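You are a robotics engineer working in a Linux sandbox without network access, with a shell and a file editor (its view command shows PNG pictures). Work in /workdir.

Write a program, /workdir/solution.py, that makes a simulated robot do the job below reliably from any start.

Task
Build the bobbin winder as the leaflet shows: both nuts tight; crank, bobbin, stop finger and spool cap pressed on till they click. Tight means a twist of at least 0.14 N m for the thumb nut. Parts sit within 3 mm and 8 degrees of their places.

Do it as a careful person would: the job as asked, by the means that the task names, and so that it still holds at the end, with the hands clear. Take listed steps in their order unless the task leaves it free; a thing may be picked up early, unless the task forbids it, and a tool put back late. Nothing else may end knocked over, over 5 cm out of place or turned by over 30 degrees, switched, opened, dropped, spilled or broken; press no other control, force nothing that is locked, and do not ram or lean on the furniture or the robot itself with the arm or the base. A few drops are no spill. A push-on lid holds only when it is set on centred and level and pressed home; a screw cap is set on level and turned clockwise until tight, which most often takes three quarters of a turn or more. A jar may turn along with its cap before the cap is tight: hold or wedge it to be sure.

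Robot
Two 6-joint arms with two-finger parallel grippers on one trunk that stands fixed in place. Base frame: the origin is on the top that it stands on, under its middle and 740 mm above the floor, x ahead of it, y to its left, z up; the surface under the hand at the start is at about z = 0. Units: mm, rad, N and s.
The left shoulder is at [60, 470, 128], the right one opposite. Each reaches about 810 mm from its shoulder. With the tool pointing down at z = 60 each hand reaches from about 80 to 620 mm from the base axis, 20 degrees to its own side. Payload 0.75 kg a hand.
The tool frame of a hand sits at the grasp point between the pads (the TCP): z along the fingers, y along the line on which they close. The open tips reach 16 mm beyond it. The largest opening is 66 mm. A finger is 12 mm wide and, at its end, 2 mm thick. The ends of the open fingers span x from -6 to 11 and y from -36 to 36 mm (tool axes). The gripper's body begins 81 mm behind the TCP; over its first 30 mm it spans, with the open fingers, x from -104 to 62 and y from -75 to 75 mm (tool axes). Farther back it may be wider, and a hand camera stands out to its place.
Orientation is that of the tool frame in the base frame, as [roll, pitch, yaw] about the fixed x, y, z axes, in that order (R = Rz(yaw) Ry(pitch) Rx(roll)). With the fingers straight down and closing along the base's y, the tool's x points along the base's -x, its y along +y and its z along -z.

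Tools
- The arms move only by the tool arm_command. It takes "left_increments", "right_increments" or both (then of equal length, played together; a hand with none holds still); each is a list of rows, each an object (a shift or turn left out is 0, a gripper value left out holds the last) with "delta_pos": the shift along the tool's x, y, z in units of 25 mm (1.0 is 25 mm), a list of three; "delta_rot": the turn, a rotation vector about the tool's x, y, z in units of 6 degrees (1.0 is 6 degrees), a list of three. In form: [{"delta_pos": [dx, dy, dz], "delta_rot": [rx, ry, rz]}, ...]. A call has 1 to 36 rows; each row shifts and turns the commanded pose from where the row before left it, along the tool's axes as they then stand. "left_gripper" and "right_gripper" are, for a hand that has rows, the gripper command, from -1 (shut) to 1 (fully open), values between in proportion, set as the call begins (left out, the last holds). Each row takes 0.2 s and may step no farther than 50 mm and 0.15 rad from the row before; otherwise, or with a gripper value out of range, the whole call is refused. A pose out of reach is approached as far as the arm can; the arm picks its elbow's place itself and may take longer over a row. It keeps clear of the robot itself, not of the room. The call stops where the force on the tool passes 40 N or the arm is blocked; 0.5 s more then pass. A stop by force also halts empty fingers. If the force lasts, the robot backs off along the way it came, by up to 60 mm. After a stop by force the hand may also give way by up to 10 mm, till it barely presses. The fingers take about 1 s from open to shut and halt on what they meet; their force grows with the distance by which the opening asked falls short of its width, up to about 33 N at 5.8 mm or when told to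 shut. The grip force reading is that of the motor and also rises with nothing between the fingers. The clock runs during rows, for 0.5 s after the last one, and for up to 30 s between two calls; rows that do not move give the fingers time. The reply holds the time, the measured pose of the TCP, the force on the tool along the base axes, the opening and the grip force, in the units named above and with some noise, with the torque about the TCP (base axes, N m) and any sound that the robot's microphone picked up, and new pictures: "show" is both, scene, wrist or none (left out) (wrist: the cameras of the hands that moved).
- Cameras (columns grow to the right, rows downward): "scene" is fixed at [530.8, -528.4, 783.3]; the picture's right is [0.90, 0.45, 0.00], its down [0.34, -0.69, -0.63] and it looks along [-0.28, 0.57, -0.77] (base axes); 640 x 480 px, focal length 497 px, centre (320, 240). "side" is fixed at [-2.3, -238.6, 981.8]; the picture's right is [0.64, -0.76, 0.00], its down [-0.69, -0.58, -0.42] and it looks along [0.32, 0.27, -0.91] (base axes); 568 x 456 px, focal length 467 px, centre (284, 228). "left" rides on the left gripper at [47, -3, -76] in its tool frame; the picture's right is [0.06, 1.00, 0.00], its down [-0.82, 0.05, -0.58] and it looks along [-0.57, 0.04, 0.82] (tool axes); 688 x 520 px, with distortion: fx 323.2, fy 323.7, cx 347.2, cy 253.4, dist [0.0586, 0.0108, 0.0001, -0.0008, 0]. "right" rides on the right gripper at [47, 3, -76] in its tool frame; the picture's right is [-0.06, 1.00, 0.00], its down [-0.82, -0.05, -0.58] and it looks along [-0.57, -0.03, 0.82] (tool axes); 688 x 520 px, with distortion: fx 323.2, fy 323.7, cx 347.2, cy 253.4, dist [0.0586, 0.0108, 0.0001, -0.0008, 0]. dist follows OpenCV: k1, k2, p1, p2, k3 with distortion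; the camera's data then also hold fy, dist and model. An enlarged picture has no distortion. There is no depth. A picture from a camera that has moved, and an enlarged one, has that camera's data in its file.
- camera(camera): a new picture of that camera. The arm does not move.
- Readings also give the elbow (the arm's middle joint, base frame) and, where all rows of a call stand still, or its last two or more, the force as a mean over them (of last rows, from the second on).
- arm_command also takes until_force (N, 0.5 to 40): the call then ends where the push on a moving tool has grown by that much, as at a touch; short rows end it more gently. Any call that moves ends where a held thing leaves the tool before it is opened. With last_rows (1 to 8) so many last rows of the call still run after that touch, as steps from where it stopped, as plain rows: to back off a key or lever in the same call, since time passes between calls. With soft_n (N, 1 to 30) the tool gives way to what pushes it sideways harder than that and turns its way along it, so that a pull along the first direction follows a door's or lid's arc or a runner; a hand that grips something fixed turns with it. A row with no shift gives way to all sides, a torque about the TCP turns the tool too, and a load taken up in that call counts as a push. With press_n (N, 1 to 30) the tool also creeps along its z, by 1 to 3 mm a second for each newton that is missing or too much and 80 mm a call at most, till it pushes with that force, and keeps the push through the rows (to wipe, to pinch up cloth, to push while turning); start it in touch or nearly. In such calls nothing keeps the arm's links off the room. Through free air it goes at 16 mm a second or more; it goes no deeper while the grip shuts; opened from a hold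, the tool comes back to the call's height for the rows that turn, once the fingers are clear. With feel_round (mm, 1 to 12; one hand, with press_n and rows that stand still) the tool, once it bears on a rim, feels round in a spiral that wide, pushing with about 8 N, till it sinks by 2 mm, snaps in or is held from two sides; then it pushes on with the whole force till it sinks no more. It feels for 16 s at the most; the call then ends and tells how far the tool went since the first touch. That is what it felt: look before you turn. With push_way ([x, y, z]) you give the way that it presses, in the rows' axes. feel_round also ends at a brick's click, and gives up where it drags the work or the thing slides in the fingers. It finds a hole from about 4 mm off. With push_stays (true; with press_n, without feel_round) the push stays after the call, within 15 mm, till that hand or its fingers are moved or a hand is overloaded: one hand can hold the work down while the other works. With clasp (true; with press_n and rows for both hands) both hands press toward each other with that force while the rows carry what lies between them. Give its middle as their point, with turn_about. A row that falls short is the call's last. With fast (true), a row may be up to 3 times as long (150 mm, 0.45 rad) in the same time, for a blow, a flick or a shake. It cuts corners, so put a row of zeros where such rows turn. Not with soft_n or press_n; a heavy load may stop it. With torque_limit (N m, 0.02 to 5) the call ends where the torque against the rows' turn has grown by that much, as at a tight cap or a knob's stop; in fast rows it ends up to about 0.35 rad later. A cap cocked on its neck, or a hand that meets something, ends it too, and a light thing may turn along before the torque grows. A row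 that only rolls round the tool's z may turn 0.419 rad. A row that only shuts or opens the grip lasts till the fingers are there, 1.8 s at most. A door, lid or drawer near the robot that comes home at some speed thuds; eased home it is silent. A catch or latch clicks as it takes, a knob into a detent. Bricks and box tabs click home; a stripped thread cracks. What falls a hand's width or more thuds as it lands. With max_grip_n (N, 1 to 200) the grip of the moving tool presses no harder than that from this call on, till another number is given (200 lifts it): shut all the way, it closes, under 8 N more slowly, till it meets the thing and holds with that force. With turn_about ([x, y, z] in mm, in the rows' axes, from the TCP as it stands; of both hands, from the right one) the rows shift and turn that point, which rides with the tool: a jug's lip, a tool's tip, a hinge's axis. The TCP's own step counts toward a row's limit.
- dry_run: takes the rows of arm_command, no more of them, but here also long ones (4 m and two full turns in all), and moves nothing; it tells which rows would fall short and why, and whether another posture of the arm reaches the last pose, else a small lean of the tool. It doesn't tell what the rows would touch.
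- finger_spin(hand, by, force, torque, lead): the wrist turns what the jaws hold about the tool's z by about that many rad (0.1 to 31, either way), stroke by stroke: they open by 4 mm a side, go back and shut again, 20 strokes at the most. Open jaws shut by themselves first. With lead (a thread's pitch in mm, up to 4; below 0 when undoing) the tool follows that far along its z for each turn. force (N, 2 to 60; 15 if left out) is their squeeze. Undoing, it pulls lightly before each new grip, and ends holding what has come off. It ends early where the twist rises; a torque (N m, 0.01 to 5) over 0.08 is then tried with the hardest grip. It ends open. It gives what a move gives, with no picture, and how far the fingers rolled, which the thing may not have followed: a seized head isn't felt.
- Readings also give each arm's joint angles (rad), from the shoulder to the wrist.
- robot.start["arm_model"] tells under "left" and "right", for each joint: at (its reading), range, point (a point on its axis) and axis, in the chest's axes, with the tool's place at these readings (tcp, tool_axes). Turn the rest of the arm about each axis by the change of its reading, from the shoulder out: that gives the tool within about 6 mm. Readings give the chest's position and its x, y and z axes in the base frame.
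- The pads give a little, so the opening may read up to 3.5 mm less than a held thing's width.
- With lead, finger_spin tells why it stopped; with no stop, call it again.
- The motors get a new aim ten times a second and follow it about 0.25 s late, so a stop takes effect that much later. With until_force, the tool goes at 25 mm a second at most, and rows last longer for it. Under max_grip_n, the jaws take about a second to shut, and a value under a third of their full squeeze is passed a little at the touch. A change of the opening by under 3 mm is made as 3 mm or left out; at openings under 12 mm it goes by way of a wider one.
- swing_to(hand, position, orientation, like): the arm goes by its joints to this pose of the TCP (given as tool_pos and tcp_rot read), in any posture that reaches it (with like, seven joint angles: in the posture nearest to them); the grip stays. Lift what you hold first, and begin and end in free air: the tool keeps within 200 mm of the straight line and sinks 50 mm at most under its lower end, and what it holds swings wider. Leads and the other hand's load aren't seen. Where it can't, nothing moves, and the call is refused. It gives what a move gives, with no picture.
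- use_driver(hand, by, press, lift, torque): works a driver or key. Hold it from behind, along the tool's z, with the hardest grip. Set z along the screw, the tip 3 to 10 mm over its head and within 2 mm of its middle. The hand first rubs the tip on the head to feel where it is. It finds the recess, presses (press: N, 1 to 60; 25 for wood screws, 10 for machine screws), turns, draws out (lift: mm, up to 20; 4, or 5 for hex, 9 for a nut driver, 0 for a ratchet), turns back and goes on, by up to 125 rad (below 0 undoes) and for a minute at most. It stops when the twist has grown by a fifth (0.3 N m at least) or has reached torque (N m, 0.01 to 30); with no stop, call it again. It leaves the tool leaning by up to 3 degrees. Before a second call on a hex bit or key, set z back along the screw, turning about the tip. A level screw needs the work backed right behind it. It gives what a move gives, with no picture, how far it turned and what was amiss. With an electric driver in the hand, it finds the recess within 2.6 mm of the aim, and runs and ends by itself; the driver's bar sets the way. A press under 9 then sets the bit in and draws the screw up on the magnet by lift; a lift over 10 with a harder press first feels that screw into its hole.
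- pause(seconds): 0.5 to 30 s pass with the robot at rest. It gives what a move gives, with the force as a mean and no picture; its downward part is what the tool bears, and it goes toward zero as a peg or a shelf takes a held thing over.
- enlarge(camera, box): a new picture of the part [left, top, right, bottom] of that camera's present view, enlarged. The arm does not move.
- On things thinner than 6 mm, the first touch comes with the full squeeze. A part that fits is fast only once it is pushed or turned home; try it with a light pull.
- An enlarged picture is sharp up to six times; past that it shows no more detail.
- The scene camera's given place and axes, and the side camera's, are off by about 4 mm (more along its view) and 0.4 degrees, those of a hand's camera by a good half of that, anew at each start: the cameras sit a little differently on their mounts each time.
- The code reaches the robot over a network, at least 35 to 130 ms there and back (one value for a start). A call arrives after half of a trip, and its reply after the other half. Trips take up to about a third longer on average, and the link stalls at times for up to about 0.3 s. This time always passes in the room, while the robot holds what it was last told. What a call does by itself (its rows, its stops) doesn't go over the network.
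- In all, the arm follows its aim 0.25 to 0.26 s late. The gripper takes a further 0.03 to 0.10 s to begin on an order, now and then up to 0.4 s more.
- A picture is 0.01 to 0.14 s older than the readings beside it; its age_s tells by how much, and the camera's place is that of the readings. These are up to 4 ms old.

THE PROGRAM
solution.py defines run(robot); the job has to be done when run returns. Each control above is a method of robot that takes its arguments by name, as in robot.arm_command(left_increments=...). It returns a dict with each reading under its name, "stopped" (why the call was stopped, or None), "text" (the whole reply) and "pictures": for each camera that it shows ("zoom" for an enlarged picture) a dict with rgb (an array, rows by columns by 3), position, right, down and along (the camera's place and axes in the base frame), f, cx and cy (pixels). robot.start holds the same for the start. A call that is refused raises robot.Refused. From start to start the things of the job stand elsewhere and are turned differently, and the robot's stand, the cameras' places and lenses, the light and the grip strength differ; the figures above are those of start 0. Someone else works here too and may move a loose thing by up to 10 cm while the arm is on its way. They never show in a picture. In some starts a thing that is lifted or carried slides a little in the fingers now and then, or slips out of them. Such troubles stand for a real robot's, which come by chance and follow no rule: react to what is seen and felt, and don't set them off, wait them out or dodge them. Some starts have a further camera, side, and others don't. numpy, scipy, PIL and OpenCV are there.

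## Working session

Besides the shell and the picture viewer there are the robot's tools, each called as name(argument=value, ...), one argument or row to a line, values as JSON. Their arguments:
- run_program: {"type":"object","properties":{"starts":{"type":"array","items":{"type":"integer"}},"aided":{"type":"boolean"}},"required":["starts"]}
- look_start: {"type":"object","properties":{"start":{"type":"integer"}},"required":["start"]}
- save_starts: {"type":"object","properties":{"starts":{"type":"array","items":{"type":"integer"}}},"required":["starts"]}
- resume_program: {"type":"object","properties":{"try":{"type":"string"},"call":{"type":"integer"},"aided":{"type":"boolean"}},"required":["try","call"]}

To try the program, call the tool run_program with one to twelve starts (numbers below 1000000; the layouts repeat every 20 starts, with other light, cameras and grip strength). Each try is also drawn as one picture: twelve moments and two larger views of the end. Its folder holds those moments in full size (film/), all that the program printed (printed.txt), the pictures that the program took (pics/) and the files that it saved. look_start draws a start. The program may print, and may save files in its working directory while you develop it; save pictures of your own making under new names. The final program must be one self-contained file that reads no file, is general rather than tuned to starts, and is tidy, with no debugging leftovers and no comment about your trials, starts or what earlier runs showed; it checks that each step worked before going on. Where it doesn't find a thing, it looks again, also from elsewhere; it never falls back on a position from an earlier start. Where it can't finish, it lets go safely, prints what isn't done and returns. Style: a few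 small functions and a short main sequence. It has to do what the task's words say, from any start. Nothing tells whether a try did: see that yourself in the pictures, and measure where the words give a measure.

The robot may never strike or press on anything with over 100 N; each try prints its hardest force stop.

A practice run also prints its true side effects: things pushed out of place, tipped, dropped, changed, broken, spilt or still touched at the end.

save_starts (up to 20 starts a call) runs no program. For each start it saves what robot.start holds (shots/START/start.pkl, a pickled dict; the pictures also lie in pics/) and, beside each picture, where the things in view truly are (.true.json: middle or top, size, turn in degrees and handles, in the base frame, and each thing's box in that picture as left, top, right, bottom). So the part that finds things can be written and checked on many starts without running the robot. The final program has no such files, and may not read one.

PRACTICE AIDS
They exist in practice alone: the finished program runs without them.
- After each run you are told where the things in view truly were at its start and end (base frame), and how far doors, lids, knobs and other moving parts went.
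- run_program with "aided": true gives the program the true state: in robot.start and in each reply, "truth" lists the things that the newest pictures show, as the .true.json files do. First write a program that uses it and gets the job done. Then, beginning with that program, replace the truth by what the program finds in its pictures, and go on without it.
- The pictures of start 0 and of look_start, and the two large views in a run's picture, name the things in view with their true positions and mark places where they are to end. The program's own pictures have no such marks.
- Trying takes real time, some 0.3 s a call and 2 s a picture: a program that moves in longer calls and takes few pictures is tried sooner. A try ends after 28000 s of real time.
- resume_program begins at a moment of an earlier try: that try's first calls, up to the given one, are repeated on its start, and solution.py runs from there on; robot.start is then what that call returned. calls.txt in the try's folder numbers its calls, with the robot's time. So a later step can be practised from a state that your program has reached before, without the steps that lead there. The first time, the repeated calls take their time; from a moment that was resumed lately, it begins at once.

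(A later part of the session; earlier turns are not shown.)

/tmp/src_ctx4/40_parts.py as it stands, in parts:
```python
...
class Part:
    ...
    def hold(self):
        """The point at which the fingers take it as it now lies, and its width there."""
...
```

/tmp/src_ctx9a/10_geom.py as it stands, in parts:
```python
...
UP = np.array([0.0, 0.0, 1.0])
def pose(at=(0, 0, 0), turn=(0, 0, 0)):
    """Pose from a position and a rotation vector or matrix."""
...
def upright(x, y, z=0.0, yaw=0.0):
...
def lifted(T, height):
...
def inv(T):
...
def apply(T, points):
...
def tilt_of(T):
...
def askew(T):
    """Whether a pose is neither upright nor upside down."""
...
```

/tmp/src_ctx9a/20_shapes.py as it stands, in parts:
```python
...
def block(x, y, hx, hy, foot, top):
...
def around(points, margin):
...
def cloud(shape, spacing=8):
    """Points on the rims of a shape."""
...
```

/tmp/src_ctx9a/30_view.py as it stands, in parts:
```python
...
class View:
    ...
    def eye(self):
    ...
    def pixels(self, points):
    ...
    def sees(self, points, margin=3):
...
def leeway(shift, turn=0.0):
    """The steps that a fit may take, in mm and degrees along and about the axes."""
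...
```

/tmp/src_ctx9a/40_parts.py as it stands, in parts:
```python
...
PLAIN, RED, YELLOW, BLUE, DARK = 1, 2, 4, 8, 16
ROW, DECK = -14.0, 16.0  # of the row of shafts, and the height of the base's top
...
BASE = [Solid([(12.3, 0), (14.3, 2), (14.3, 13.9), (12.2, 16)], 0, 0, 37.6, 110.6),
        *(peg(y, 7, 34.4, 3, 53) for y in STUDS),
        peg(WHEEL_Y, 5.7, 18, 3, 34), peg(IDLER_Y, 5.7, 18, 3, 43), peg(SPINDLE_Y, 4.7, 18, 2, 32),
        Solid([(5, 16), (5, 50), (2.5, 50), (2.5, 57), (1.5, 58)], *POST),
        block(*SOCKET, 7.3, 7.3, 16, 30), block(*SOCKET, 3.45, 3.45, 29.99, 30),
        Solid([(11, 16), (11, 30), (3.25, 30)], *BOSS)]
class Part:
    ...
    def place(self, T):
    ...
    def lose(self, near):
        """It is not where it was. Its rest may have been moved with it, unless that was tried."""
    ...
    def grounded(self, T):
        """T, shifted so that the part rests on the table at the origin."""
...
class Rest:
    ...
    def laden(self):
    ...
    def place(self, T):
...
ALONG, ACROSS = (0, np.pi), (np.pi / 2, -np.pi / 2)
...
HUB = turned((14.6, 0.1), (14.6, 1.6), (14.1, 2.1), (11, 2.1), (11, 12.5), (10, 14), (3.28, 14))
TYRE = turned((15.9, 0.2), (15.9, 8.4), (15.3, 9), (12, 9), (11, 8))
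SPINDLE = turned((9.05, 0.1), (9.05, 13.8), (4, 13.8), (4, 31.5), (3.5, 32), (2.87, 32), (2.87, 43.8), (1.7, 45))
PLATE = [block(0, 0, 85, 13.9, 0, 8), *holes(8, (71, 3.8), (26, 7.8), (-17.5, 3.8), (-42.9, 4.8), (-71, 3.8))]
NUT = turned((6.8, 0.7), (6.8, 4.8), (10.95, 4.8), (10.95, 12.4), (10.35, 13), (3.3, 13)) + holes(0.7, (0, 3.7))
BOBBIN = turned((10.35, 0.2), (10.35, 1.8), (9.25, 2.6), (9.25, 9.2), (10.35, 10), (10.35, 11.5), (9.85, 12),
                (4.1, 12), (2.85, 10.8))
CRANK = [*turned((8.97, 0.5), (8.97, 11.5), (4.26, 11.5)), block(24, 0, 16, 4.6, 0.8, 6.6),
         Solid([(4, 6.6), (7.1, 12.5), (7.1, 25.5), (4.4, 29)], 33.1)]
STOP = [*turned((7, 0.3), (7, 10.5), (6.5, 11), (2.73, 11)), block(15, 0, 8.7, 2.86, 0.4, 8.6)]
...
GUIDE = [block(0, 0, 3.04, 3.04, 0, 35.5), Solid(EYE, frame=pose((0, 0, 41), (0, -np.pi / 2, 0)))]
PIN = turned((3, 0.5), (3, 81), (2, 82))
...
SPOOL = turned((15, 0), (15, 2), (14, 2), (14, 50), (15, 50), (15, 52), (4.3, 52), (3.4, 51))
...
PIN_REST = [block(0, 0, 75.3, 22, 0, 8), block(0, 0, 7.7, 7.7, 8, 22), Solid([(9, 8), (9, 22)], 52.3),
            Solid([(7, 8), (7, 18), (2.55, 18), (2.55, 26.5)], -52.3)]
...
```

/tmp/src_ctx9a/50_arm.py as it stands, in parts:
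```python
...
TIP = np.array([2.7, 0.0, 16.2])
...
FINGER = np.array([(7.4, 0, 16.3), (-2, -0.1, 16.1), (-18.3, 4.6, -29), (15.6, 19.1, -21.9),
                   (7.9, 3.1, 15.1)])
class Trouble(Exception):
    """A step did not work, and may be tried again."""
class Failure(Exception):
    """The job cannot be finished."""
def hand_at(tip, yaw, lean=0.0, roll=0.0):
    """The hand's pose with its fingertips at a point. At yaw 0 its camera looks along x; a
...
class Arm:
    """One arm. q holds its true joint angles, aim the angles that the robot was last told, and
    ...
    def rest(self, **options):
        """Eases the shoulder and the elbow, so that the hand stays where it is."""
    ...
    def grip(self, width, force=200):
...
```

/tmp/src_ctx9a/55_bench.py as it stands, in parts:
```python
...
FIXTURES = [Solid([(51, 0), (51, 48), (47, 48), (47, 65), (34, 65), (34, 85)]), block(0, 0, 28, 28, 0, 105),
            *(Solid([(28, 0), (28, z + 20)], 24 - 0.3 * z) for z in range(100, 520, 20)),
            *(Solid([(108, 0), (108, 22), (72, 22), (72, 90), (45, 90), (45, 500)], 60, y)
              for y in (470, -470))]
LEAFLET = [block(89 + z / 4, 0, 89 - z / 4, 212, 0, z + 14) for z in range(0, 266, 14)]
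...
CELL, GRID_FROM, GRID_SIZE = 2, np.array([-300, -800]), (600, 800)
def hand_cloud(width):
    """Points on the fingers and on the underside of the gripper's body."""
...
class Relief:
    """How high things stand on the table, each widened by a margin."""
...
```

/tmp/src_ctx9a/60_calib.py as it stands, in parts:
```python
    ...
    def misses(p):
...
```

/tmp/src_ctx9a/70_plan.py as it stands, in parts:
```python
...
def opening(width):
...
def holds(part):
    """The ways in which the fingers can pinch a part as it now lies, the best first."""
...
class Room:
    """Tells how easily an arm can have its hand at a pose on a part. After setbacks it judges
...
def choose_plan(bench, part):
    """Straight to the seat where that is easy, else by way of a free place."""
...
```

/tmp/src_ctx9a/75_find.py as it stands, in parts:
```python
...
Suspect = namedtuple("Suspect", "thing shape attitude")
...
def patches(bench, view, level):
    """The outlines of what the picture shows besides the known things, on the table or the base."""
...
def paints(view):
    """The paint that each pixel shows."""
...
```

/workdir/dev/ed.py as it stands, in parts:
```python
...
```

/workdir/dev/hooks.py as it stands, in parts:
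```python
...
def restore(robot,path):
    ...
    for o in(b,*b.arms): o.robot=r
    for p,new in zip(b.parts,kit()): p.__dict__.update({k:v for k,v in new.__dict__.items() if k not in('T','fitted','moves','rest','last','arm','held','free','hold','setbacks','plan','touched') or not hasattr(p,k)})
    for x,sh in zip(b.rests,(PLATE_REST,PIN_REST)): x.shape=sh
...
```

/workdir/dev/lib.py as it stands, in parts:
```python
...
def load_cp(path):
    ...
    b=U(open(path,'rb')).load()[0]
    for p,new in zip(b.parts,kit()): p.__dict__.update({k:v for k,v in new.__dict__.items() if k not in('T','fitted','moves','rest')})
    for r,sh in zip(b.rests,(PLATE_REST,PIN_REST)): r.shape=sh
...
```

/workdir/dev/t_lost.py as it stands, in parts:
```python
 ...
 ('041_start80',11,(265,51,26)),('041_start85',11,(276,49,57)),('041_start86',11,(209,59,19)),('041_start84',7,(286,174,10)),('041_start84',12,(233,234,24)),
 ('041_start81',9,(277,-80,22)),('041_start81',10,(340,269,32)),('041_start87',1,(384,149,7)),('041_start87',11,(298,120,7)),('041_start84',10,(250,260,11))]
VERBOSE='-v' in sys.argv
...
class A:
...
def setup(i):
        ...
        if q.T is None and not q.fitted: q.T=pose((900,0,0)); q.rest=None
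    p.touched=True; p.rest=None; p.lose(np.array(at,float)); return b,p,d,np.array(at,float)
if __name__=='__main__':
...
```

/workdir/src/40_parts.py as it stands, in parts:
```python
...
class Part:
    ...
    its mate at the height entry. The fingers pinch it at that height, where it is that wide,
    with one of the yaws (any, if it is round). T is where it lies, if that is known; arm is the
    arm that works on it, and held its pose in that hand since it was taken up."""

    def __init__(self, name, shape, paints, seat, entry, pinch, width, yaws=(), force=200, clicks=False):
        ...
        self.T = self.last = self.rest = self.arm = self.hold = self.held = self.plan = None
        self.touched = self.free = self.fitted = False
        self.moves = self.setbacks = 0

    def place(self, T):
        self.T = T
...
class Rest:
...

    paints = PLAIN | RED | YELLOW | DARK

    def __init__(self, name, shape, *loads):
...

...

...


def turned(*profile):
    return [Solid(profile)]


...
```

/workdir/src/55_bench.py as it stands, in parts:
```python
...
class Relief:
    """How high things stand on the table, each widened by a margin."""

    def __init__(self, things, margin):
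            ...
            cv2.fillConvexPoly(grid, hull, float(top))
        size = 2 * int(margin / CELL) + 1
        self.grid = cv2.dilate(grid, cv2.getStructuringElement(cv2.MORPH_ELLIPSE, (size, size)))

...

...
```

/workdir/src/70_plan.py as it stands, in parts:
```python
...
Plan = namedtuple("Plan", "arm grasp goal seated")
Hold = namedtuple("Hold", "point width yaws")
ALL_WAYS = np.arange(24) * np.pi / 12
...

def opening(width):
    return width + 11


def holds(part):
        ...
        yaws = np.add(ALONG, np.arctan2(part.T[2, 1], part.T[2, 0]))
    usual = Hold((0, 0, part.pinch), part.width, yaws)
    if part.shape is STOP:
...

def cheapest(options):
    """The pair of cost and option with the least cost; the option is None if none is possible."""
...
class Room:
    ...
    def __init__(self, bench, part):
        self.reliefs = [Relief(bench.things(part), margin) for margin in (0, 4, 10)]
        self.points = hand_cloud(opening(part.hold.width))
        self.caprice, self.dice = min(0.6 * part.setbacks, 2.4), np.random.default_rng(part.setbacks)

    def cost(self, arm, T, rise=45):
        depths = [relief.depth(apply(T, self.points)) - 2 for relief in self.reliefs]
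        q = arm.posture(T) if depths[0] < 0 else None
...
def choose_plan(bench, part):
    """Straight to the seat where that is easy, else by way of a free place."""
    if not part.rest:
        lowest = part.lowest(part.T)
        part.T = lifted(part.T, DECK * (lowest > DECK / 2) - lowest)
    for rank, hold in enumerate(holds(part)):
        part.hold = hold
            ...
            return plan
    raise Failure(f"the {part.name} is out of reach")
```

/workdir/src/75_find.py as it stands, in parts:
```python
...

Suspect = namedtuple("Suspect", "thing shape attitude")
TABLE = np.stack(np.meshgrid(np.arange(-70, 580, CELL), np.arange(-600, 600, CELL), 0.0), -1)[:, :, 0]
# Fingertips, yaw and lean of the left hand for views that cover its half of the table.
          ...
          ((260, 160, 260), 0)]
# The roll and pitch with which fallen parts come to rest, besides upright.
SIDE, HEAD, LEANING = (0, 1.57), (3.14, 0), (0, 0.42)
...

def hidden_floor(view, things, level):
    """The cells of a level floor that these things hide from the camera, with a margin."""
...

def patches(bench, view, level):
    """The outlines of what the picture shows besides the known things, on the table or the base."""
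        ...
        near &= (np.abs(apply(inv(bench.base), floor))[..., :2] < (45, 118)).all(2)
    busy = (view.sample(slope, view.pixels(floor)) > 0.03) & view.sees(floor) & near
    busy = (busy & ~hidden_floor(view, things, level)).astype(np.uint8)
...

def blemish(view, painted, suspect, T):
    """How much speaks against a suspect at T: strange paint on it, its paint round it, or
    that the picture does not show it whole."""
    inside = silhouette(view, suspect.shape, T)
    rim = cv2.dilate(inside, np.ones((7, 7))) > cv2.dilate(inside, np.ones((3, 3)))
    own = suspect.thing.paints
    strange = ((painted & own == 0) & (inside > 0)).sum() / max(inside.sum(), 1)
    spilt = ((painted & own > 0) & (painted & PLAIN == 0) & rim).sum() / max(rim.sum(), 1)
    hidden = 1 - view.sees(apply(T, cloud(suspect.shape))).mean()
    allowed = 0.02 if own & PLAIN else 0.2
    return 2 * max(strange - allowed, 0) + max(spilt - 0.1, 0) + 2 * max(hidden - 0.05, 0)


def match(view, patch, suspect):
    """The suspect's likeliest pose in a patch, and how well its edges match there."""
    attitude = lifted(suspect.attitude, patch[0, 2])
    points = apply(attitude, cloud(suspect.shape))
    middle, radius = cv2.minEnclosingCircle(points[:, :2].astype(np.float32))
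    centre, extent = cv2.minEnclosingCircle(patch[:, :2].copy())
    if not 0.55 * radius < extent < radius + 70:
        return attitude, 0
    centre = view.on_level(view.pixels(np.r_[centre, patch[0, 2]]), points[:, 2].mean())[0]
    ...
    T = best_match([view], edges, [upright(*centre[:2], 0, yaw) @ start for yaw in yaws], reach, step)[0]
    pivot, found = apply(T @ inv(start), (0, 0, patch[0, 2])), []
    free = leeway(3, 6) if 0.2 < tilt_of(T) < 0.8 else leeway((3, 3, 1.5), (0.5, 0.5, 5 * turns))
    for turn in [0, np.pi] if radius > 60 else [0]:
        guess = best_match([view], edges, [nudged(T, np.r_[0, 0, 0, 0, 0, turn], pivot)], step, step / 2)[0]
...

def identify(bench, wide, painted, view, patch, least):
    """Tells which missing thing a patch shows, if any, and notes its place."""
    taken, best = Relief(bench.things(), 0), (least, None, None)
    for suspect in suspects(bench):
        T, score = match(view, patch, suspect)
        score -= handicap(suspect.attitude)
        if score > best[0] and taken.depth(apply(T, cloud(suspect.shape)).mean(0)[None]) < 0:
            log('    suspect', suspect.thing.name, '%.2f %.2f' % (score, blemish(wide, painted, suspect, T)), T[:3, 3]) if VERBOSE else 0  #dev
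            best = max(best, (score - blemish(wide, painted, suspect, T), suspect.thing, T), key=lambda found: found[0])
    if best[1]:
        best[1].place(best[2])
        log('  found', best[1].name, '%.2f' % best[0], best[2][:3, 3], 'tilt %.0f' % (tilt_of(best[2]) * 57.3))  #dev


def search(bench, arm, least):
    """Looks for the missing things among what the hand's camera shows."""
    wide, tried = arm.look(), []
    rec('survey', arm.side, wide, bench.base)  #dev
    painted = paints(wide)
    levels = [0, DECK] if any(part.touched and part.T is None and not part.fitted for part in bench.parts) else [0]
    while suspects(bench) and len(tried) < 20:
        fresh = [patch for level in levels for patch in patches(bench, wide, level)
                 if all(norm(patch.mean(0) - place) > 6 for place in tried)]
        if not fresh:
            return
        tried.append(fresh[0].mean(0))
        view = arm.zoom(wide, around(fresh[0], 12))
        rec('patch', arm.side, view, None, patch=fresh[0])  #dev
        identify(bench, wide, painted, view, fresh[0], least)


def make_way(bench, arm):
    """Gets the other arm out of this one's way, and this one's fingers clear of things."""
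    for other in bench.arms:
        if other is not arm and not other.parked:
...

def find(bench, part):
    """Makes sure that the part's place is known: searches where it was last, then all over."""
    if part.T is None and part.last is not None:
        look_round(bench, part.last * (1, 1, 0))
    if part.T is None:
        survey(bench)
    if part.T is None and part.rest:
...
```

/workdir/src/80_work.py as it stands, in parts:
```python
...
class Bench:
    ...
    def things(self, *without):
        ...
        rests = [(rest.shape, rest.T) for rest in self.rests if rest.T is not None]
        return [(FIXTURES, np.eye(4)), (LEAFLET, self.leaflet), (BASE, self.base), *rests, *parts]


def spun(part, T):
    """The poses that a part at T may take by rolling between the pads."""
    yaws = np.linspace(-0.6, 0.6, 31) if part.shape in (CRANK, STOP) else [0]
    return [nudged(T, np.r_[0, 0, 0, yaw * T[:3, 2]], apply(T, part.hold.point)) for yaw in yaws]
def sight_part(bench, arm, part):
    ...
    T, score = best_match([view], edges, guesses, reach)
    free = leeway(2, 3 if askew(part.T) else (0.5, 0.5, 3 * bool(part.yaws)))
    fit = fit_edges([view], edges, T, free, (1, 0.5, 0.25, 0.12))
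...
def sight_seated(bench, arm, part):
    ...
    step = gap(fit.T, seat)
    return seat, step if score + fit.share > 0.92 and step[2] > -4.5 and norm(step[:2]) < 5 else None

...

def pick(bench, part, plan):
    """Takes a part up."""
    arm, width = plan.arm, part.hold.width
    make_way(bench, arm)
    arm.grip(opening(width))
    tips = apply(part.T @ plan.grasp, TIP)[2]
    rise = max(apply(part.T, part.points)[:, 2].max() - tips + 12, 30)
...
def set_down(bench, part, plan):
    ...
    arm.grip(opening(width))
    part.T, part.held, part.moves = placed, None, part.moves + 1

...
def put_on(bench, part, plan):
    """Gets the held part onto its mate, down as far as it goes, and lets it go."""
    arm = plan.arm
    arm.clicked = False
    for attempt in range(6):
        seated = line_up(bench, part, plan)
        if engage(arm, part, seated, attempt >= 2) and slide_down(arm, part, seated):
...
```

View /tmp/m.png

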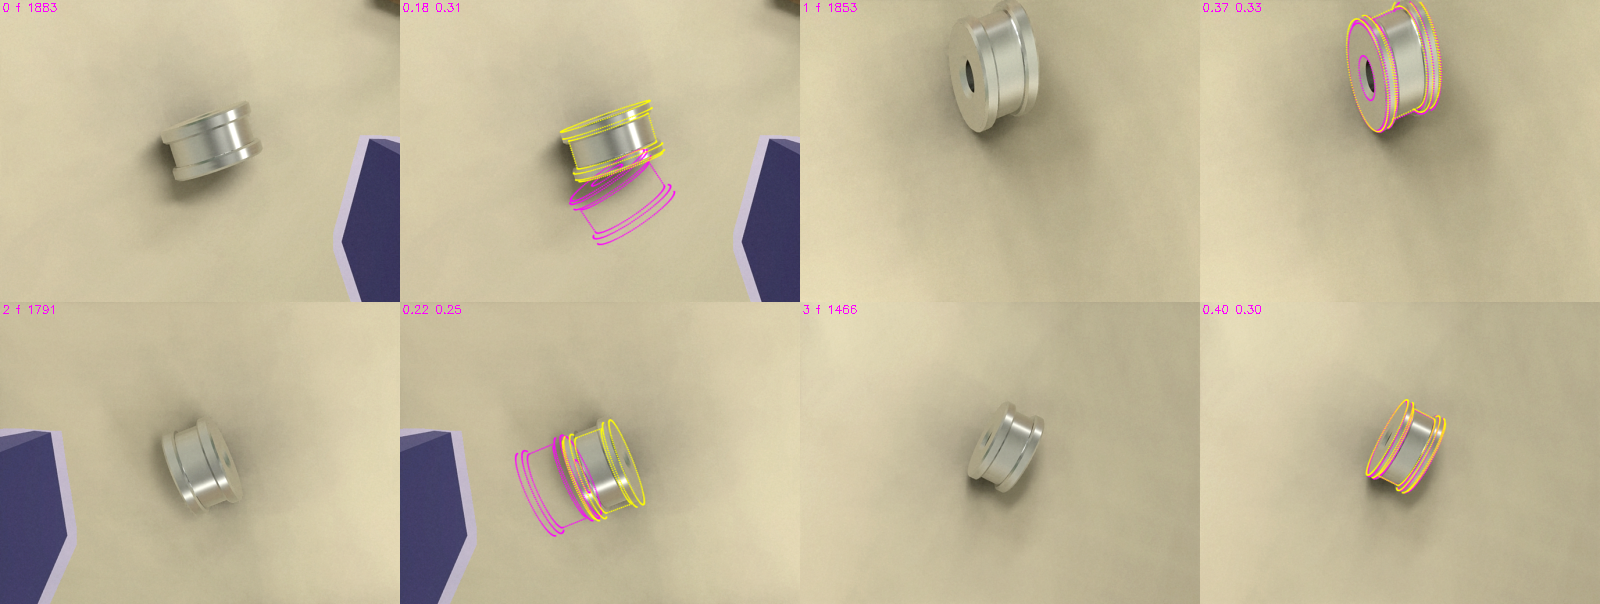

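```bash
cd /workdir && export OMP_NUM_THREADS=1 && cat > /tmp/e8.py <<'EOF'
exec(open('dev/ed.py').read())
# parts
sub('40','''        self.touched = self.free = self.fitted = False
        self.moves = self.setbacks = 0
''','''        self.touched = self.free = self.fitted = False
        self.moves = self.setbacks = self.floor = 0
        self.misses = []
''')
sub('40','''    paints = PLAIN | RED | YELLOW | DARK
''','''    paints, touched, misses = PLAIN | RED | YELLOW | DARK, False, ()
''')
sub('40','''    with one of the yaws (any, if it is round). T is where it lies, if that is known; arm is the
    arm that works on it, and held its pose in that hand since it was taken up."""''','''    with one of the yaws (any, if it is round). T is where it lies, if that is known, and floor
    the height of what it lies on; misses are the places where it was gone for in vain. arm is
    the arm that works on it, and held its pose in that hand since it was taken up."""''')
sub('40','''def turned(*profile):''','''def middle_of(shape, T):
    return apply(T, cloud(shape)).mean(0)


def missed(thing, place):
    return sum(norm(place - miss) < 20 for miss in thing.misses)


def turned(*profile):''')
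# find
between('75','Suspect = namedtuple','TABLE =','Suspect = namedtuple("Suspect", "thing shape attitude handicap")\n')
sub('75','''TABLE = np.stack''','''TABLE_TOP = [block(0, 0, 900, 900, -1, 0)]
TABLE = np.stack''')
between('75','# The roll and pitch with which','def hidden_floor','''# The roll and pitch with which fallen parts come to rest, and a handicap for each: a leaning fit
# is freer than the others, while undersides and shiny flanks show their edges less.
SIDE, HEAD, LEANING = (0, 1.57, 0), (3.14, 0, -0.15), (0, 0.42, 0.08)
FALLEN = [(CRANK, [(1.54, 0.08, 0), (-1.54, 0.08, 0)]), (STOP, [(1.57, 0.17, 0), (-1.57, 0.17, 0)]),
          (PLATE, [(0.42, 0, 0.08), (-0.42, 0, 0.08)]), (SPINDLE, [SIDE, (0, 1.77, 0)]),
          (NUT, [SIDE, HEAD, LEANING]), (BOBBIN, [(0, 1.57, -0.1), LEANING]),
          *((shape, [SIDE]) for shape in (GUIDE, PIN, SPOOL))]


def attitudes(part):
    """The part in each way that it may rest. Untouched parts but for the crank stand upright."""
    ways = [(0, 0, 0)]
    if part.touched or part.shape is CRANK:
        ways += next((ways for shape, ways in FALLEN if shape is part.shape), [LEANING])
    for *turn, handicap in ways:
        T = pose(turn=Rotation.from_euler("xy", turn).as_matrix())
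        yield Suspect(part, part.shape, part.grounded(T), handicap)


def suspects(bench):
    """All that is still to be found."""
    found = [Suspect(rest, rest.laden(), np.eye(4), 0) for rest in bench.rests if rest.T is None]
    lost = {id(part.shape): part for part in bench.parts[::-1]
            if part.T is None and not part.rest and not part.fitted}
    return found + [suspect for part in lost.values() for suspect in attitudes(part)]


def boards(bench):
    """What the missing things may lie on, as pairs of shape and pose."""
    fallen = any(suspect.thing.touched for suspect in suspects(bench))
    raised = [(shape, T) for shape, T in bench.things() if fallen and (shape is BASE or shape is PIN_REST)]
    return [(TABLE_TOP, np.eye(4))] + raised


''')
between('75','def patches(','    busy = (view.sample','''def patches(bench, view, board, at):
    """The outlines of what the picture shows on a board besides the known things."""
    radius, level = board[0].profile[-1]
    floor = TABLE + level * UP
    things = [(shape[1:] if shape is board else shape, T) for shape, T in bench.things()]
    shade = cv2.GaussianBlur(np.log(view.rgb + 25), (0, 0), 1.2)
    slope = np.hypot(cv2.Sobel(shade, -1, 1, 0), cv2.Sobel(shade, -1, 0, 1)).max(2) / 8
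    near = norm(floor - view.eye, axis=2) < min(1.6 * view.eye[2], 500)
    near &= (np.abs(apply(inv(at), floor))[..., :2] - radius + 4.5 < (board[0].hx, board[0].hy)).all(2)
''')
between('75','def blemish(','def match(','''def blemish(view, painted, suspect, T, raised):
    """How much speaks against a suspect at T: strange paint on it, its paint round it on the
    table, or that the picture does not show it whole."""
    inside = silhouette(view, suspect.shape, T)
    rim = cv2.dilate(inside, np.ones((7, 7))) > cv2.dilate(inside, np.ones((3, 3)))
    own = suspect.thing.paints
    strange = ((painted & (own | BLUE * raised) == 0) & (inside > 0)).sum() / max(inside.sum(), 1)
    spilt = ((painted & own > 0) & (painted & PLAIN == 0) & rim).sum() / max(rim.sum(), 1)
    hidden = 1 - view.sees(apply(T, cloud(suspect.shape))).mean()
    allowed = 0.02 if own & PLAIN else 0.2
    return 2 * max(strange - allowed, 0) + max(spilt - 0.1, 0) * (not raised) + 2 * max(hidden - 0.05, 0)


''')
sub('75','def match(view, patch, suspect):','def match(view, patch, suspect, taken):')
sub('75','if not 0.55 * radius < extent < radius + 70:','if not (0.3 if suspect.thing.touched else 0.55) * radius < extent < radius + 70:')
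sub('75','''    free = leeway(3, 6) if 0.2 < tilt_of(T) < 0.8 else leeway((3, 3, 1.5), (0.5, 0.5, 5 * turns))
''','''    propped = 0.2 < tilt_of(T) < 0.8 or suspect.thing.touched and taken.depth(apply(T, cloud(suspect.shape))) > 3
    free = leeway((3, 3, 6), 6) if propped else leeway((3, 3, 1.5), (0.5, 0.5, 5 * turns))
''')
between('75','def identify(','def make_way(','''def identify(bench, wide, painted, view, patch, least):
    """Tells which missing thing a patch shows, if any, and notes its place."""
    taken, floor, best = Relief(bench.things(), 0), patch[0, 2], (least, None, None)
    for suspect in suspects(bench):
        T, score = match(view, patch, suspect, taken)
        middle = middle_of(suspect.shape, T)
        score -= suspect.handicap + 0.1 * missed(suspect.thing, middle)
        if score > best[0] and taken.depth(middle[None]) < 0:
            log('    suspect', suspect.thing.name, '%.2f %.2f' % (score, blemish(wide, painted, suspect, T, floor > 0)), middle, tilt_of(T)) if VERBOSE else 0  #dev
            score -= blemish(wide, painted, suspect, T, floor > 0)
            best = max(best, (score, suspect.thing, T), key=lambda found: found[0])
    if best[1]:
        best[1].place(best[2])
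        best[1].floor = floor
        log('  found', best[1].name, '%.2f' % best[0], best[2][:3, 3], 'tilt %.0f' % (tilt_of(best[2]) * 57.3))  #dev


def search(bench, arm, least):
    """Looks for the missing things among what the hand's camera shows."""
    wide, tried = arm.look(), []
    rec('survey', arm.side, wide, bench.base)  #dev
    painted = paints(wide)
    while suspects(bench) and len(tried) < 20:
        fresh = [patch for board in boards(bench) for patch in patches(bench, wide, *board)
                 if all(norm(patch.mean(0) - place) > 6 for place in tried)]
        if not fresh:
            return
        tried.append(fresh[0].mean(0))
        view = arm.zoom(wide, around(fresh[0], 12))
        rec('patch', arm.side, view, None, patch=fresh[0])  #dev
        identify(bench, wide, painted, view, fresh[0], least)


''')
between('75','def find(','    if part.T is None:\n        survey','''def look_afresh(bench, spot):
    """Searches round a spot, not trusting the places of the things there: a fall may shift them."""
    loose = bench.rests + [part for part in bench.parts if not (part.rest or part.fitted)]
    near = {thing: thing.T for thing in loose if thing.T is not None and norm(thing.T[:3, 3] - spot) < 150}
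    for thing in near:
        thing.place(None)
    look_round(bench, spot)
    for thing, T in near.items():
        thing.place(T if thing.T is None else thing.T)


def find(bench, part):
    """Makes sure that the part's place is known: searches where it was last, then all over."""
    if part.T is not None and not part.rest and missed(part, middle_of(part.shape, part.T)) > 1:
        part.lose(part.T[:3, 3])
    for look in look_round, look_afresh:
        if part.T is None and part.last is not None:
            look(bench, part.last * (1, 1, 0))
''')
# plan
sub('70','Hold = namedtuple("Hold", "point width yaws")','''# A hold pinches the part at a point where it is that wide. A cramped one opens the fingers less,
# goes less deep and may brush the neighbours.
Hold = namedtuple("Hold", "point width yaws cramped", defaults=[False])
SHIFTS = [(PLATE, [(x, 0, 0) for x in (-35, 35, -65, 65)]), (PIN, [(0, 0, z) for z in (-22, 18, -44)]),
          (GUIDE, [(0, 0, -18)])]''')
sub('70','''def opening(width):
    return width + 11
''','''def opening(width, cramped=False):
    return width + (6 if cramped else 11)
''')
between('70','    usual = Hold((0, 0, part.pinch)','def cheapest','''    usual = [Hold((0, 0, part.pinch), part.width, yaws)]
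    if part.shape is STOP:
        usual = [*usual, Hold((8.35, 0, part.pinch), 30.7, ACROSS)][part.lying:]
    if part.shape is CRANK and part.lying:
        usual = [Hold((33.1, 0, 19), 14.2, ACROSS)]
    shifts = [(0, 0, 0), *next((shifts for shape, shifts in SHIFTS if shape is part.shape), [])]
    return usual + [hold._replace(point=np.add(hold.point, shift), cramped=True) for hold in usual for shift in shifts]


def grasps(part, leans):
    """Grasps that lean so far from the part's axis, none deeper than what it lies on allows."""
    found, floor = [], 0 if part.rest else part.lowest(part.T)
    depth = 1.5 if part.hold.cramped else 3 if part.lying else 5
    for grasp in (hand_at(part.hold.point, yaw, lean) for lean in leans for yaw in part.hold.yaws):
        hand = part.T @ grasp
        space = (apply(hand, FINGER[:2])[:, 2].min() - floor - 0.3) / max(-hand[2, 2], 0.3)
        found.append(grasp @ pose((1.0 * (part.shape is NUT), 0, min(depth, space))))
    return found


''')
sub('70','''        self.points = hand_cloud(opening(part.hold.width))
''','''        self.points = hand_cloud(opening(part.hold.width, part.hold.cramped))
        self.overlap = 8 if part.hold.cramped else 2
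''')
sub('70','relief.depth(apply(T, self.points)) - 2 for','relief.depth(apply(T, self.points)) - self.overlap for')
sub('70','''    if not part.rest:
        lowest = part.lowest(part.T)
        part.T = lifted(part.T, DECK * (lowest > DECK / 2) - lowest)
''','''    if not part.rest and part.lowest(part.T) < part.floor + 6:
        part.T = lifted(part.T, part.floor - part.lowest(part.T))
''')
sub('70','''raise Failure(f"the {part.name} is out of reach")''','''raise Trouble(f"the {part.name} is out of reach")''')
# work
sub('80','''free = leeway(2, 3 if askew(part.T) else (0.5, 0.5, 3 * bool(part.yaws)))''','''free = leeway(2, 3 if abs(part.T[2, 2]) < 0.999 else (0.5, 0.5, 3 * bool(part.yaws)))''')
sub('80','score + fit.share > 0.92 and','score + fit.share > 1.04 and')
sub('80','''    arm, width = plan.arm, part.hold.width
    make_way(bench, arm)
    arm.grip(opening(width))
''','''    arm = plan.arm
    make_way(bench, arm)
    arm.grip(opening(part.hold.width, part.hold.cramped))
''')
sub('80','part.T, part.held, part.moves = placed, None, part.moves + 1','part.T, part.floor, part.held, part.moves = placed, 0, None, part.moves + 1')
sub('80','''    find(bench, part)
    plan = choose_plan(bench, part)
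''','''    find(bench, part)
    part.misses.append(middle_of(part.shape, part.T))
    plan = choose_plan(bench, part)
''')
sub('80','''    pick(bench, part, plan)
    (put_on''','''    pick(bench, part, plan)
    part.misses.pop()
    (put_on''')
EOF
python3 /tmp/e8.py && sed -i "s/ if k not in('T','fitted','moves','rest')})/ if k not in('T','fitted','moves','rest')})/" dev/lib.py && sed -i "s/'plan','touched')/'plan','touched','floor','misses')/" dev/hooks.py && python3 -W ignore dev/t_lost.py
```

```text
0 041_start81 bridge plate views 4 20s err [ -9. -54.   4.] tilt 2 ['bridge plate 0.45 ']
1 041_start80 bridge plate views 1 3s err [ 1.  1. -1.] tilt 19 ['bridge plate 0.75 ']
2 041_start82 bridge plate views 3 20s err [10.  0.  0.] tilt 14 ['bridge plate 0.68 ']
3 041_start83 bridge plate views 2 7s err [1. 3. 7.] tilt 36 ['bridge plate 0.46 ']
4 041_start84 bridge plate views 1 3s err [4. 0. 7.] tilt 36 ['bridge plate 0.44 ']
5 041_start87 bridge plate views 2 9s err [-1.  0.  0.] tilt 0 ['bridge plate 0.58 ']
6 041_start80 spool pin views 4 6s NOT FOUND []
7 041_start85 spool pin views 3 7s err [-6.  2. -2.] tilt 1 ['spool pin 0.52 ']
8 041_start86 spool pin views 1 4s NOT FOUND []
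9 041_start84 bobbin views 2 5s err [ -66. -180.   17.] tilt 90 ['bobbin 0.58 ']
10 041_start84 felt pad views 4 19s NOT FOUND []
11 041_start81 stop finger views 1 6s err [ 0. -1.  1.] tilt 0 ['stop finger 0.78 ']
12 041_start81 thread guide views 1 4s err [  33. -228.   -5.] tilt 7 ['thread guide 0.44 ']
13 041_start87 idler hub views 4 6s NOT FOUND []
14 041_start87 spool pin views 4 12s NOT FOUND []
15 041_start84 thread guide views 4 11s NOT FOUND []
```

```bash
cd /workdir && export OMP_NUM_THREADS=1 && python3 - <<'EOF'
s=open('dev/t_lost.py').read()
s=s.replace("""    p.touched=True;""","""    if k>4 and d[-2:] in('81','84'):
        b.parts[4].T={'81':upright(360,24,0,np.radians(-86)),'84':upright(245,16,0,np.radians(-95))}[d[-2:]]
        if d[-2:]=='81': b.rests[0].T=upright(425,85,0,np.radians(-110))
    if k==12: b.parts[11].fitted=True
    if i==0: b.rests[0].T=None
    p.touched=True;""")
open('dev/t_lost.py','w').write(s)
EOF
cat > /tmp/t11.py <<'EOF'
import sys; args=sys.argv[1:]; __name__='x'
exec(open('dev/t_lost.py').read())
tiles=[];lab=[]
for i in map(int,args):
    b,p,d,at=setup(i)
    if i==13: at=np.array([425,200,7.])
    for j,g in enumerate(itertools.islice(groups(d,p.name),3)):
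        v=g[0]; P=[q for bd in boards(b) for q in patches(b,v,*bd)]
        im=overlay(v,[np.vstack([q for q in P if q[0,2]==l] or [np.zeros((1,3))]) for l in (0,DECK,8)])
        c=v.pixels(at).astype(int).clip(0,(688,520)); im=cv2.copyMakeBorder(im,100,100,100,100,0)
        tiles.append(im[c[1]+100-68:c[1]+100+68,c[0]+10:c[0]+190]); lab.append(f'{i} {p.name}')
        for q in P:
            if norm(q.mean(0)[:2]-at[:2])<45:
                z=A(g).zoom(v,around(q,12)); pt=paints(v)
                out=[]
                for s in suspects(b):
                    T,sc=match(z,q,s,Relief(b.things(),0)); out.append('%.2f-%.2f %s'%(sc,blemish(v,pt,s,T,q[0,2]>0),(middle_of(s.shape,T)-at).round()))
                print(i,j,p.name,q.mean(0),'ext %.0f'%cv2.minEnclosingCircle(q[:,:2].copy())[1],out)
sheet(tiles,6,260,labels=lab)
EOF
python3 -W ignore /tmp/t11.py 8 10 13 15 12 6; python3 -W ignore dev/t_lost.py -v 0 9 12
```

```text
8 0 spool pin [238.06  67.75   0.  ] ext 13 ['0.26-0.00 [24.  3. 35.]', '0.67-0.00 [-11.  -1. -42.]']
8 0 spool pin [185.88  43.28  16.  ] ext 35 ['0.01-0.00 [27.  5. 51.]', '0.37-0.00 [-15.  -3.   3.]']
10 0 felt pad [237.39 262.44   8.  ] ext 11 ['0.21-1.55 [ 13.  36. -14.]', '0.21-1.50 [ 18.  30. -12.]']
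10 0 felt pad [259.61 253.48   8.  ] ext 16 ['0.19-1.75 [ 25.  30. -20.]', '0.20-1.91 [27. 26. -5.]']
10 2 felt pad [247.89 259.2    8.  ] ext 24 ['0.19-1.57 [ 13.  35. -19.]', '0.18-1.56 [ 13.  34. -12.]']
13 0 idler hub [438.86 225.09   0.  ] ext 18 ['0.26-0.53 [10. 23. -6.]', '0.28-0.50 [11. 25. -9.]']
13 2 idler hub [437.85 223.54   0.  ] ext 16 ['0.23-0.37 [  9.  22. -16.]', '0.24-0.45 [ 6. 22. -3.]']
15 2 thread guide [239.26 269.56   8.  ] ext 10 ['0.17-0.00 [-15.  -7.  37.]', '0.27-0.00 [-22.  28.  -0.]']
12 0 thread guide [334.42 281.64   8.  ] ext 14 ['0.24-0.00 [-8. -4. -1.]', '0.13-0.00 [-15.  11. -21.]']
12 2 thread guide [338.05 274.15   8.  ] ext 14 ['0.02-0.00 [ 2. 20. 15.]', '0.20-0.00 [-15.   7. -22.]']
0 041_start81 bridge plate views 1 5s err [-5. -2. -1.] tilt 0 ['bridge plate 0.74 ']
    suspect bridge plate 0.81 0.07 [355.07  22.67   4.44] 0.0023348562785786954
  found bridge plate 0.74 [355.07  22.24  -0.82] tilt 0
9 041_start84 bobbin views 2 4s err [ -66. -180.   17.] tilt 90 ['bobbin 0.58 ']
    suspect bobbin 0.47 0.13 [288.76 173.88   8.76] 1.5624563805307647
    suspect bobbin 0.58 0.00 [220.86  -5.89  27.04] 1.5769133674081541
  found bobbin 0.58 [213.81  -5.89  27.09] tilt 90
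12 041_start81 thread guide views 4 16s NOT FOUND []
    suspect thread guide 0.49 0.09 [323.73 -19.14  54.63] 0.0022799975804380403
    suspect thread guide 0.44 0.31 [431.27  89.31  36.43] 0.04317652721800946
```

View /tmp/m.png

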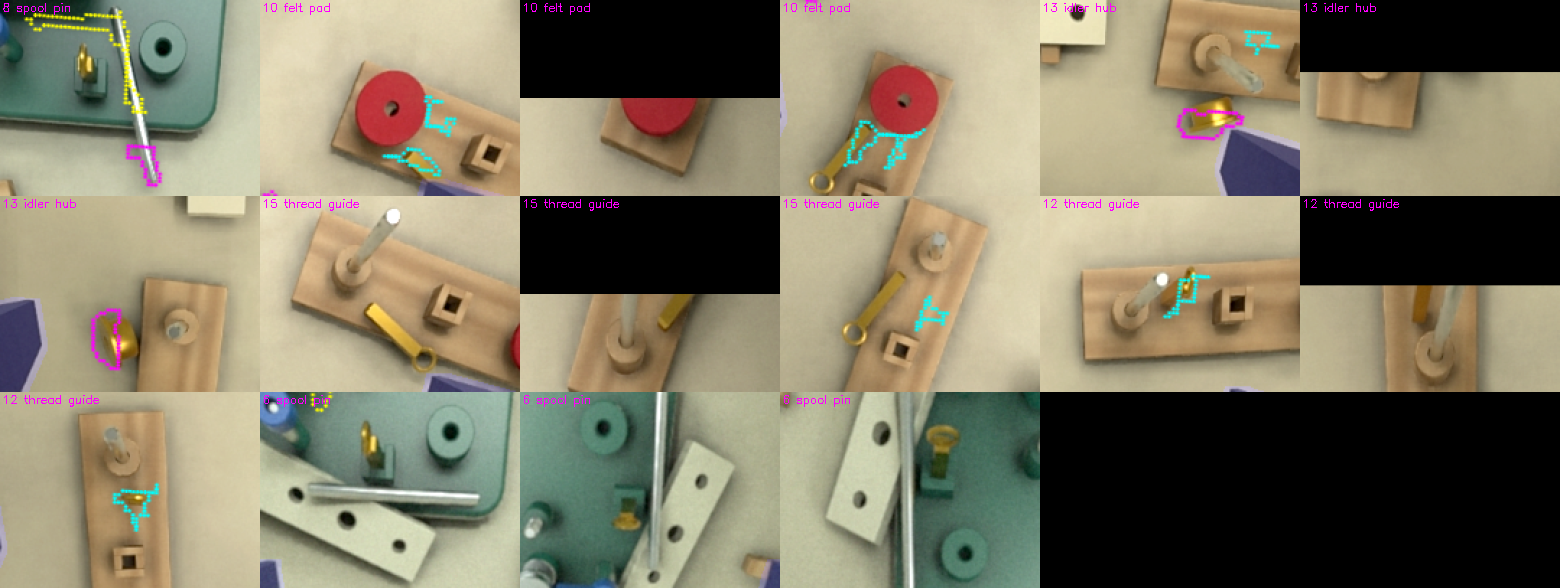

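```bash
cd /workdir && export OMP_NUM_THREADS=1 && cat > /tmp/e9.py <<'EOF'
exec(open('dev/ed.py').read())
sub('40','self.moves = self.setbacks = self.floor = 0','self.moves = self.setbacks = 0')
sub('40','''    with one of the yaws (any, if it is round). T is where it lies, if that is known, and floor
    the height of what it lies on; misses are the places where it was gone for in vain. arm is
    the arm that works on it, and held its pose in that hand since it was taken up."""''','''    with one of the yaws (any, if it is round). T is where it lies, if that is known, and misses
    are the places where it was gone for in vain. arm is the arm that works on it, and held its
    pose in that hand since it was taken up."""''')
sub('80','part.T, part.floor, part.held, part.moves = placed, 0, None, part.moves + 1','part.T, part.held, part.moves = placed, None, part.moves + 1')
sub('55','"""How high things stand on the table, each widened by a margin."""','"""How high things stand on the table, each widened by a margin, which may be negative."""')
sub('55','''        size = 2 * int(margin / CELL) + 1
        self.grid = cv2.dilate(grid, cv2.getStructuringElement(cv2.MORPH_ELLIPSE, (size, size)))''','''        disc = cv2.getStructuringElement(cv2.MORPH_ELLIPSE, (2 * int(abs(margin) / CELL) + 1,) * 2)
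        self.grid = (cv2.erode if margin < 0 else cv2.dilate)(grid, disc)''')
sub('80','''        return [(FIXTURES, np.eye(4)), (LEAFLET, self.leaflet), (BASE, self.base), *rests, *parts]
''','''        return [(FIXTURES, np.eye(4)), (LEAFLET, self.leaflet), (BASE, self.base), *rests, *parts]

    def ground(self):
        """The relief of what loose parts may lie on."""
        return Relief(self.things(*self.parts)[2:], -2)
''')
sub('70','''    if not part.rest and part.lowest(part.T) < part.floor + 6:
        part.T = lifted(part.T, part.floor - part.lowest(part.T))
''','''    depth = bench.ground().depth(apply(part.T, part.points))
    if not part.rest and abs(depth) < 6:
        part.T = lifted(part.T, depth)
''')
between('75','def blemish(','def match(','''def blemish(view, painted, suspect, T):
    """How much speaks against a suspect at T: strange paint on it, its paint round it on the
    table, or that the picture does not show it whole. On the base it mirrors strange paint."""
    inside, points = silhouette(view, suspect.shape, T), apply(T, cloud(suspect.shape))
    rim = cv2.dilate(inside, np.ones((7, 7))) > cv2.dilate(inside, np.ones((3, 3)))
    own, raised = suspect.thing.paints, points[:, 2].min() > 6
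    strange = ((painted & own == 0) & (inside > 0)).sum() / max(inside.sum(), 1)
    spilt = ((painted & own > 0) & (painted & PLAIN == 0) & rim).sum() / max(rim.sum(), 1)
    hidden = 1 - view.sees(points).mean()
    allowed = 0.4 if raised else 0.02 if own & PLAIN else 0.2
    return 2 * max(strange - allowed, 0) + max(spilt - 0.1, 0) * (not raised) + 2 * max(hidden - 0.05, 0)


def lodged(view, ground, part, T):
    """T, brought along the line of sight till the part is clear of the ground."""
    sight = view.eye - middle_of(part.shape, T)
    poses = (pose(rise * sight / sight[2]) @ T for rise in range(0, 25, 2))
    return next((T for T in poses if ground.depth(apply(T, part.points)) < 1), T)


''')
sub('75','def match(view, patch, suspect, taken):','def match(view, patch, suspect, ground):')
between('75','    pivot, found = apply(T @ inv(start)','    for turn in [0, np.pi]','''    leaning = 0.2 < tilt_of(T) < 0.8
    if suspect.thing.touched and not leaning:
        T = lodged(view, ground, suspect.thing, T)
    pivot, found = apply(T @ inv(start), (0, 0, patch[0, 2])), []
    propped = leaning or suspect.shape is PLATE
    free = leeway(3, 6) if propped else leeway((3, 3, 1.5), (0.5, 0.5, 5 * turns))
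''')
sub('75','taken, floor, best = Relief(bench.things(), 0), patch[0, 2], (least, None, None)','taken, ground, best = Relief(bench.things(), 0), bench.ground(), (least, None, None)')
sub('75','match(view, patch, suspect, taken)','match(view, patch, suspect, ground)')
sub('75','suspect, T, floor > 0)','suspect, T)',2)
sub('75','''        best[1].floor = floor
''','')
sub('75','''(BOBBIN, [(0, 1.57, -0.1), LEANING]),
''','''(BOBBIN, [(0, 1.57, -0.1), LEANING]),
          (HUB, [(0, 1.9, 0), LEANING]), (TYRE, [SIDE, LEANING]),
''')
EOF
python3 /tmp/e9.py && sed -i "s/match(z,q,s,Relief(b.things(),0))/match(z,q,s,b.ground())/; s/,q\[0,2\]>0)/)/" /tmp/t11.py && sed -i "s/1,(384,149,7)/1,(436,222,13)/" dev/t_lost.py && python3 -W ignore dev/t_lost.py;  python3 -W ignore /tmp/t11.py 8 13
```

```text
0 041_start81 bridge plate views 1 5s err [-5. -2. -1.] tilt 0 ['bridge plate 0.74 ']
1 041_start80 bridge plate views 1 4s err [ 1.  1. -1.] tilt 18 ['bridge plate 0.85 ']
2 041_start82 bridge plate views 3 24s err [10.  0. -0.] tilt 14 ['bridge plate 0.76 ']
3 041_start83 bridge plate views 2 9s err [1. 3. 7.] tilt 36 ['bridge plate 0.46 ']
4 041_start84 bridge plate views 1 3s err [4. 0. 7.] tilt 36 ['bridge plate 0.44 ']
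5 041_start87 bridge plate views 2 13s err [-2. -1.  3.] tilt 2 ['bridge plate 0.56 ']
6 041_start80 spool pin views 1 2s err [  11. -114.   -8.] tilt 90 ['spool pin 0.75 ']
7 041_start85 spool pin views 3 8s err [-6.  2. -2.] tilt 1 ['spool pin 0.52 ']
8 041_start86 spool pin views 1 2s err [-1.  1. -1.] tilt 90 ['spool pin 0.54 ']
9 041_start84 bobbin views 4 8s err [ 4.  1. -2.] tilt 90 ['bobbin 0.50 ']
10 041_start84 felt pad views 4 18s NOT FOUND []
11 041_start81 stop finger views 1 5s err [ 0. -1.  1.] tilt 0 ['stop finger 0.78 ']
12 041_start81 thread guide views 2 11s err [ -16. -288.    7.] tilt 0 ['thread guide 0.49 ']
13 041_start87 idler hub views 4 9s err [-4.  3.  1.] tilt 109 ['idler hub 0.55 ']
14 041_start87 spool pin views 1 5s err [  36. -141.   49.] tilt 3 ['spool pin 0.53 ']
15 041_start84 thread guide views 4 11s NOT FOUND []
8 0 spool pin [238.06  67.75   0.  ] ext 13 ['0.26-0.00 [24.  3. 35.]', '0.54-0.00 [-13.  -2.  -1.]']
8 0 spool pin [185.88  43.28  16.  ] ext 35 ['0.01-0.00 [27.  5. 51.]', '0.32-0.00 [-14.  -2.  -1.]']
13 0 idler hub [438.86 225.09   0.  ] ext 18 ['0.18-0.14 [ 8. 19.  4.]', '0.31-0.09 [ 8. 20.  5.]', '0.29-0.62 [ 8. 21.  3.]']
13 2 idler hub [437.85 223.54   0.  ] ext 16 ['0.23-0.01 [ 8. 21.  6.]', '0.48-0.06 [ 6. 23.  6.]', '0.24-0.47 [ 6. 22. -0.]']
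```

```bash
cd /workdir && export OMP_NUM_THREADS=1 && (python3 -W ignore dev/t_find.py runs/030_start3[0-3] > /tmp/tf.txt 2>&1 &) ; cat > /tmp/t13.py <<'EOF'
import sys; args=sys.argv[1:]; __name__='x'
exec(open('dev/t_lost.py').read())
Arm.admits=lambda s,T:True
for i in map(int,args):
    b,p,d,at=setup(i)
    for g in itertools.islice(groups(d,p.name),4):
        search(b,A(g),.43)
        if p.T is not None: break
    t=time.time()
    try:
        pl=choose_plan(b,p); H=p.T@pl.grasp
        print(i,p.name,pl.arm.side,'seated' if pl.seated else pl.goal[:3,3],p.hold.point,p.hold.cramped,'hand tilt %.0f'%(180-tilt_of(H)*57.3),'tips',apply(H,TIP),'%.0fs'%(time.time()-t),flush=True)
    except Trouble as e:
        print(i,e,'%.0fs'%(time.time()-t))
        for h in holds(p):
            p.hold=h; r=Room(b,p); print('   ',h.point,h.cramped,[round(float(r.reliefs[0].depth(apply(p.T@g,r.points))),1) for g in grasps(p,[0])])
EOF
python3 -W ignore /tmp/t13.py 0 1 2 3 4 5 7 8 9 11 13; sleep 45; cat /tmp/tf.txt
```

```text
0 bridge plate left seated (0, 0, 4) False hand tilt 0 tips [355.11  22.23   0.39] 0s
1 bridge plate right [ 380. -180.    0.] [-35   0   4] True hand tilt 18 tips [274.32  21.27  17.85] 1s
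2 bridge plate right [ 320. -300.    0.] [0 0 4] True hand tilt 14 tips [ 315.34 -164.81   10.35] 1s
3 bridge plate right [ 140. -120.    0.] [0 0 4] True hand tilt 36 tips [343.94 -45.01  11.04] 1s
4 bridge plate left [140. 220.   0.] [0 0 4] True hand tilt 43 tips [248.46  15.72  10.56] 1s
5 bridge plate right [140.  60.   0.] [0 0 4] True hand tilt 2 tips [363.1   27.18   5.88] 1s
7 spool pin left seated (0, 0, 55) False hand tilt 1 tips [269.74  51.05  65.53] 1s
8 spool pin left [180.   140.     2.77] [ 0  0 33] True hand tilt 19 tips [215.83  62.42  17.65] 1s
9 bobbin left [260.  160.   -0.2] (0, 0, 5.5) False hand tilt 47 tips [287.85 173.66   8.23] 1s
11 stop finger right [160.   40.   -0.3] (0, 0, 7) False hand tilt 5 tips [285.32 -81.19  17.72] 1s
13 the idler hub is out of reach 5s
    (0, 0, 12) False [118.2, 145.4]
    [ 0  0 12] True [118.7, 145.9]
30 views 7 zooms 23 38s missing set() far {} weak []
31 views 9 zooms 28 50s missing set() far {} weak ['bridge rest 0.53 ']
32 views 8 zooms 27 29s missing set() far {} weak ['crank 0.56 ']
```

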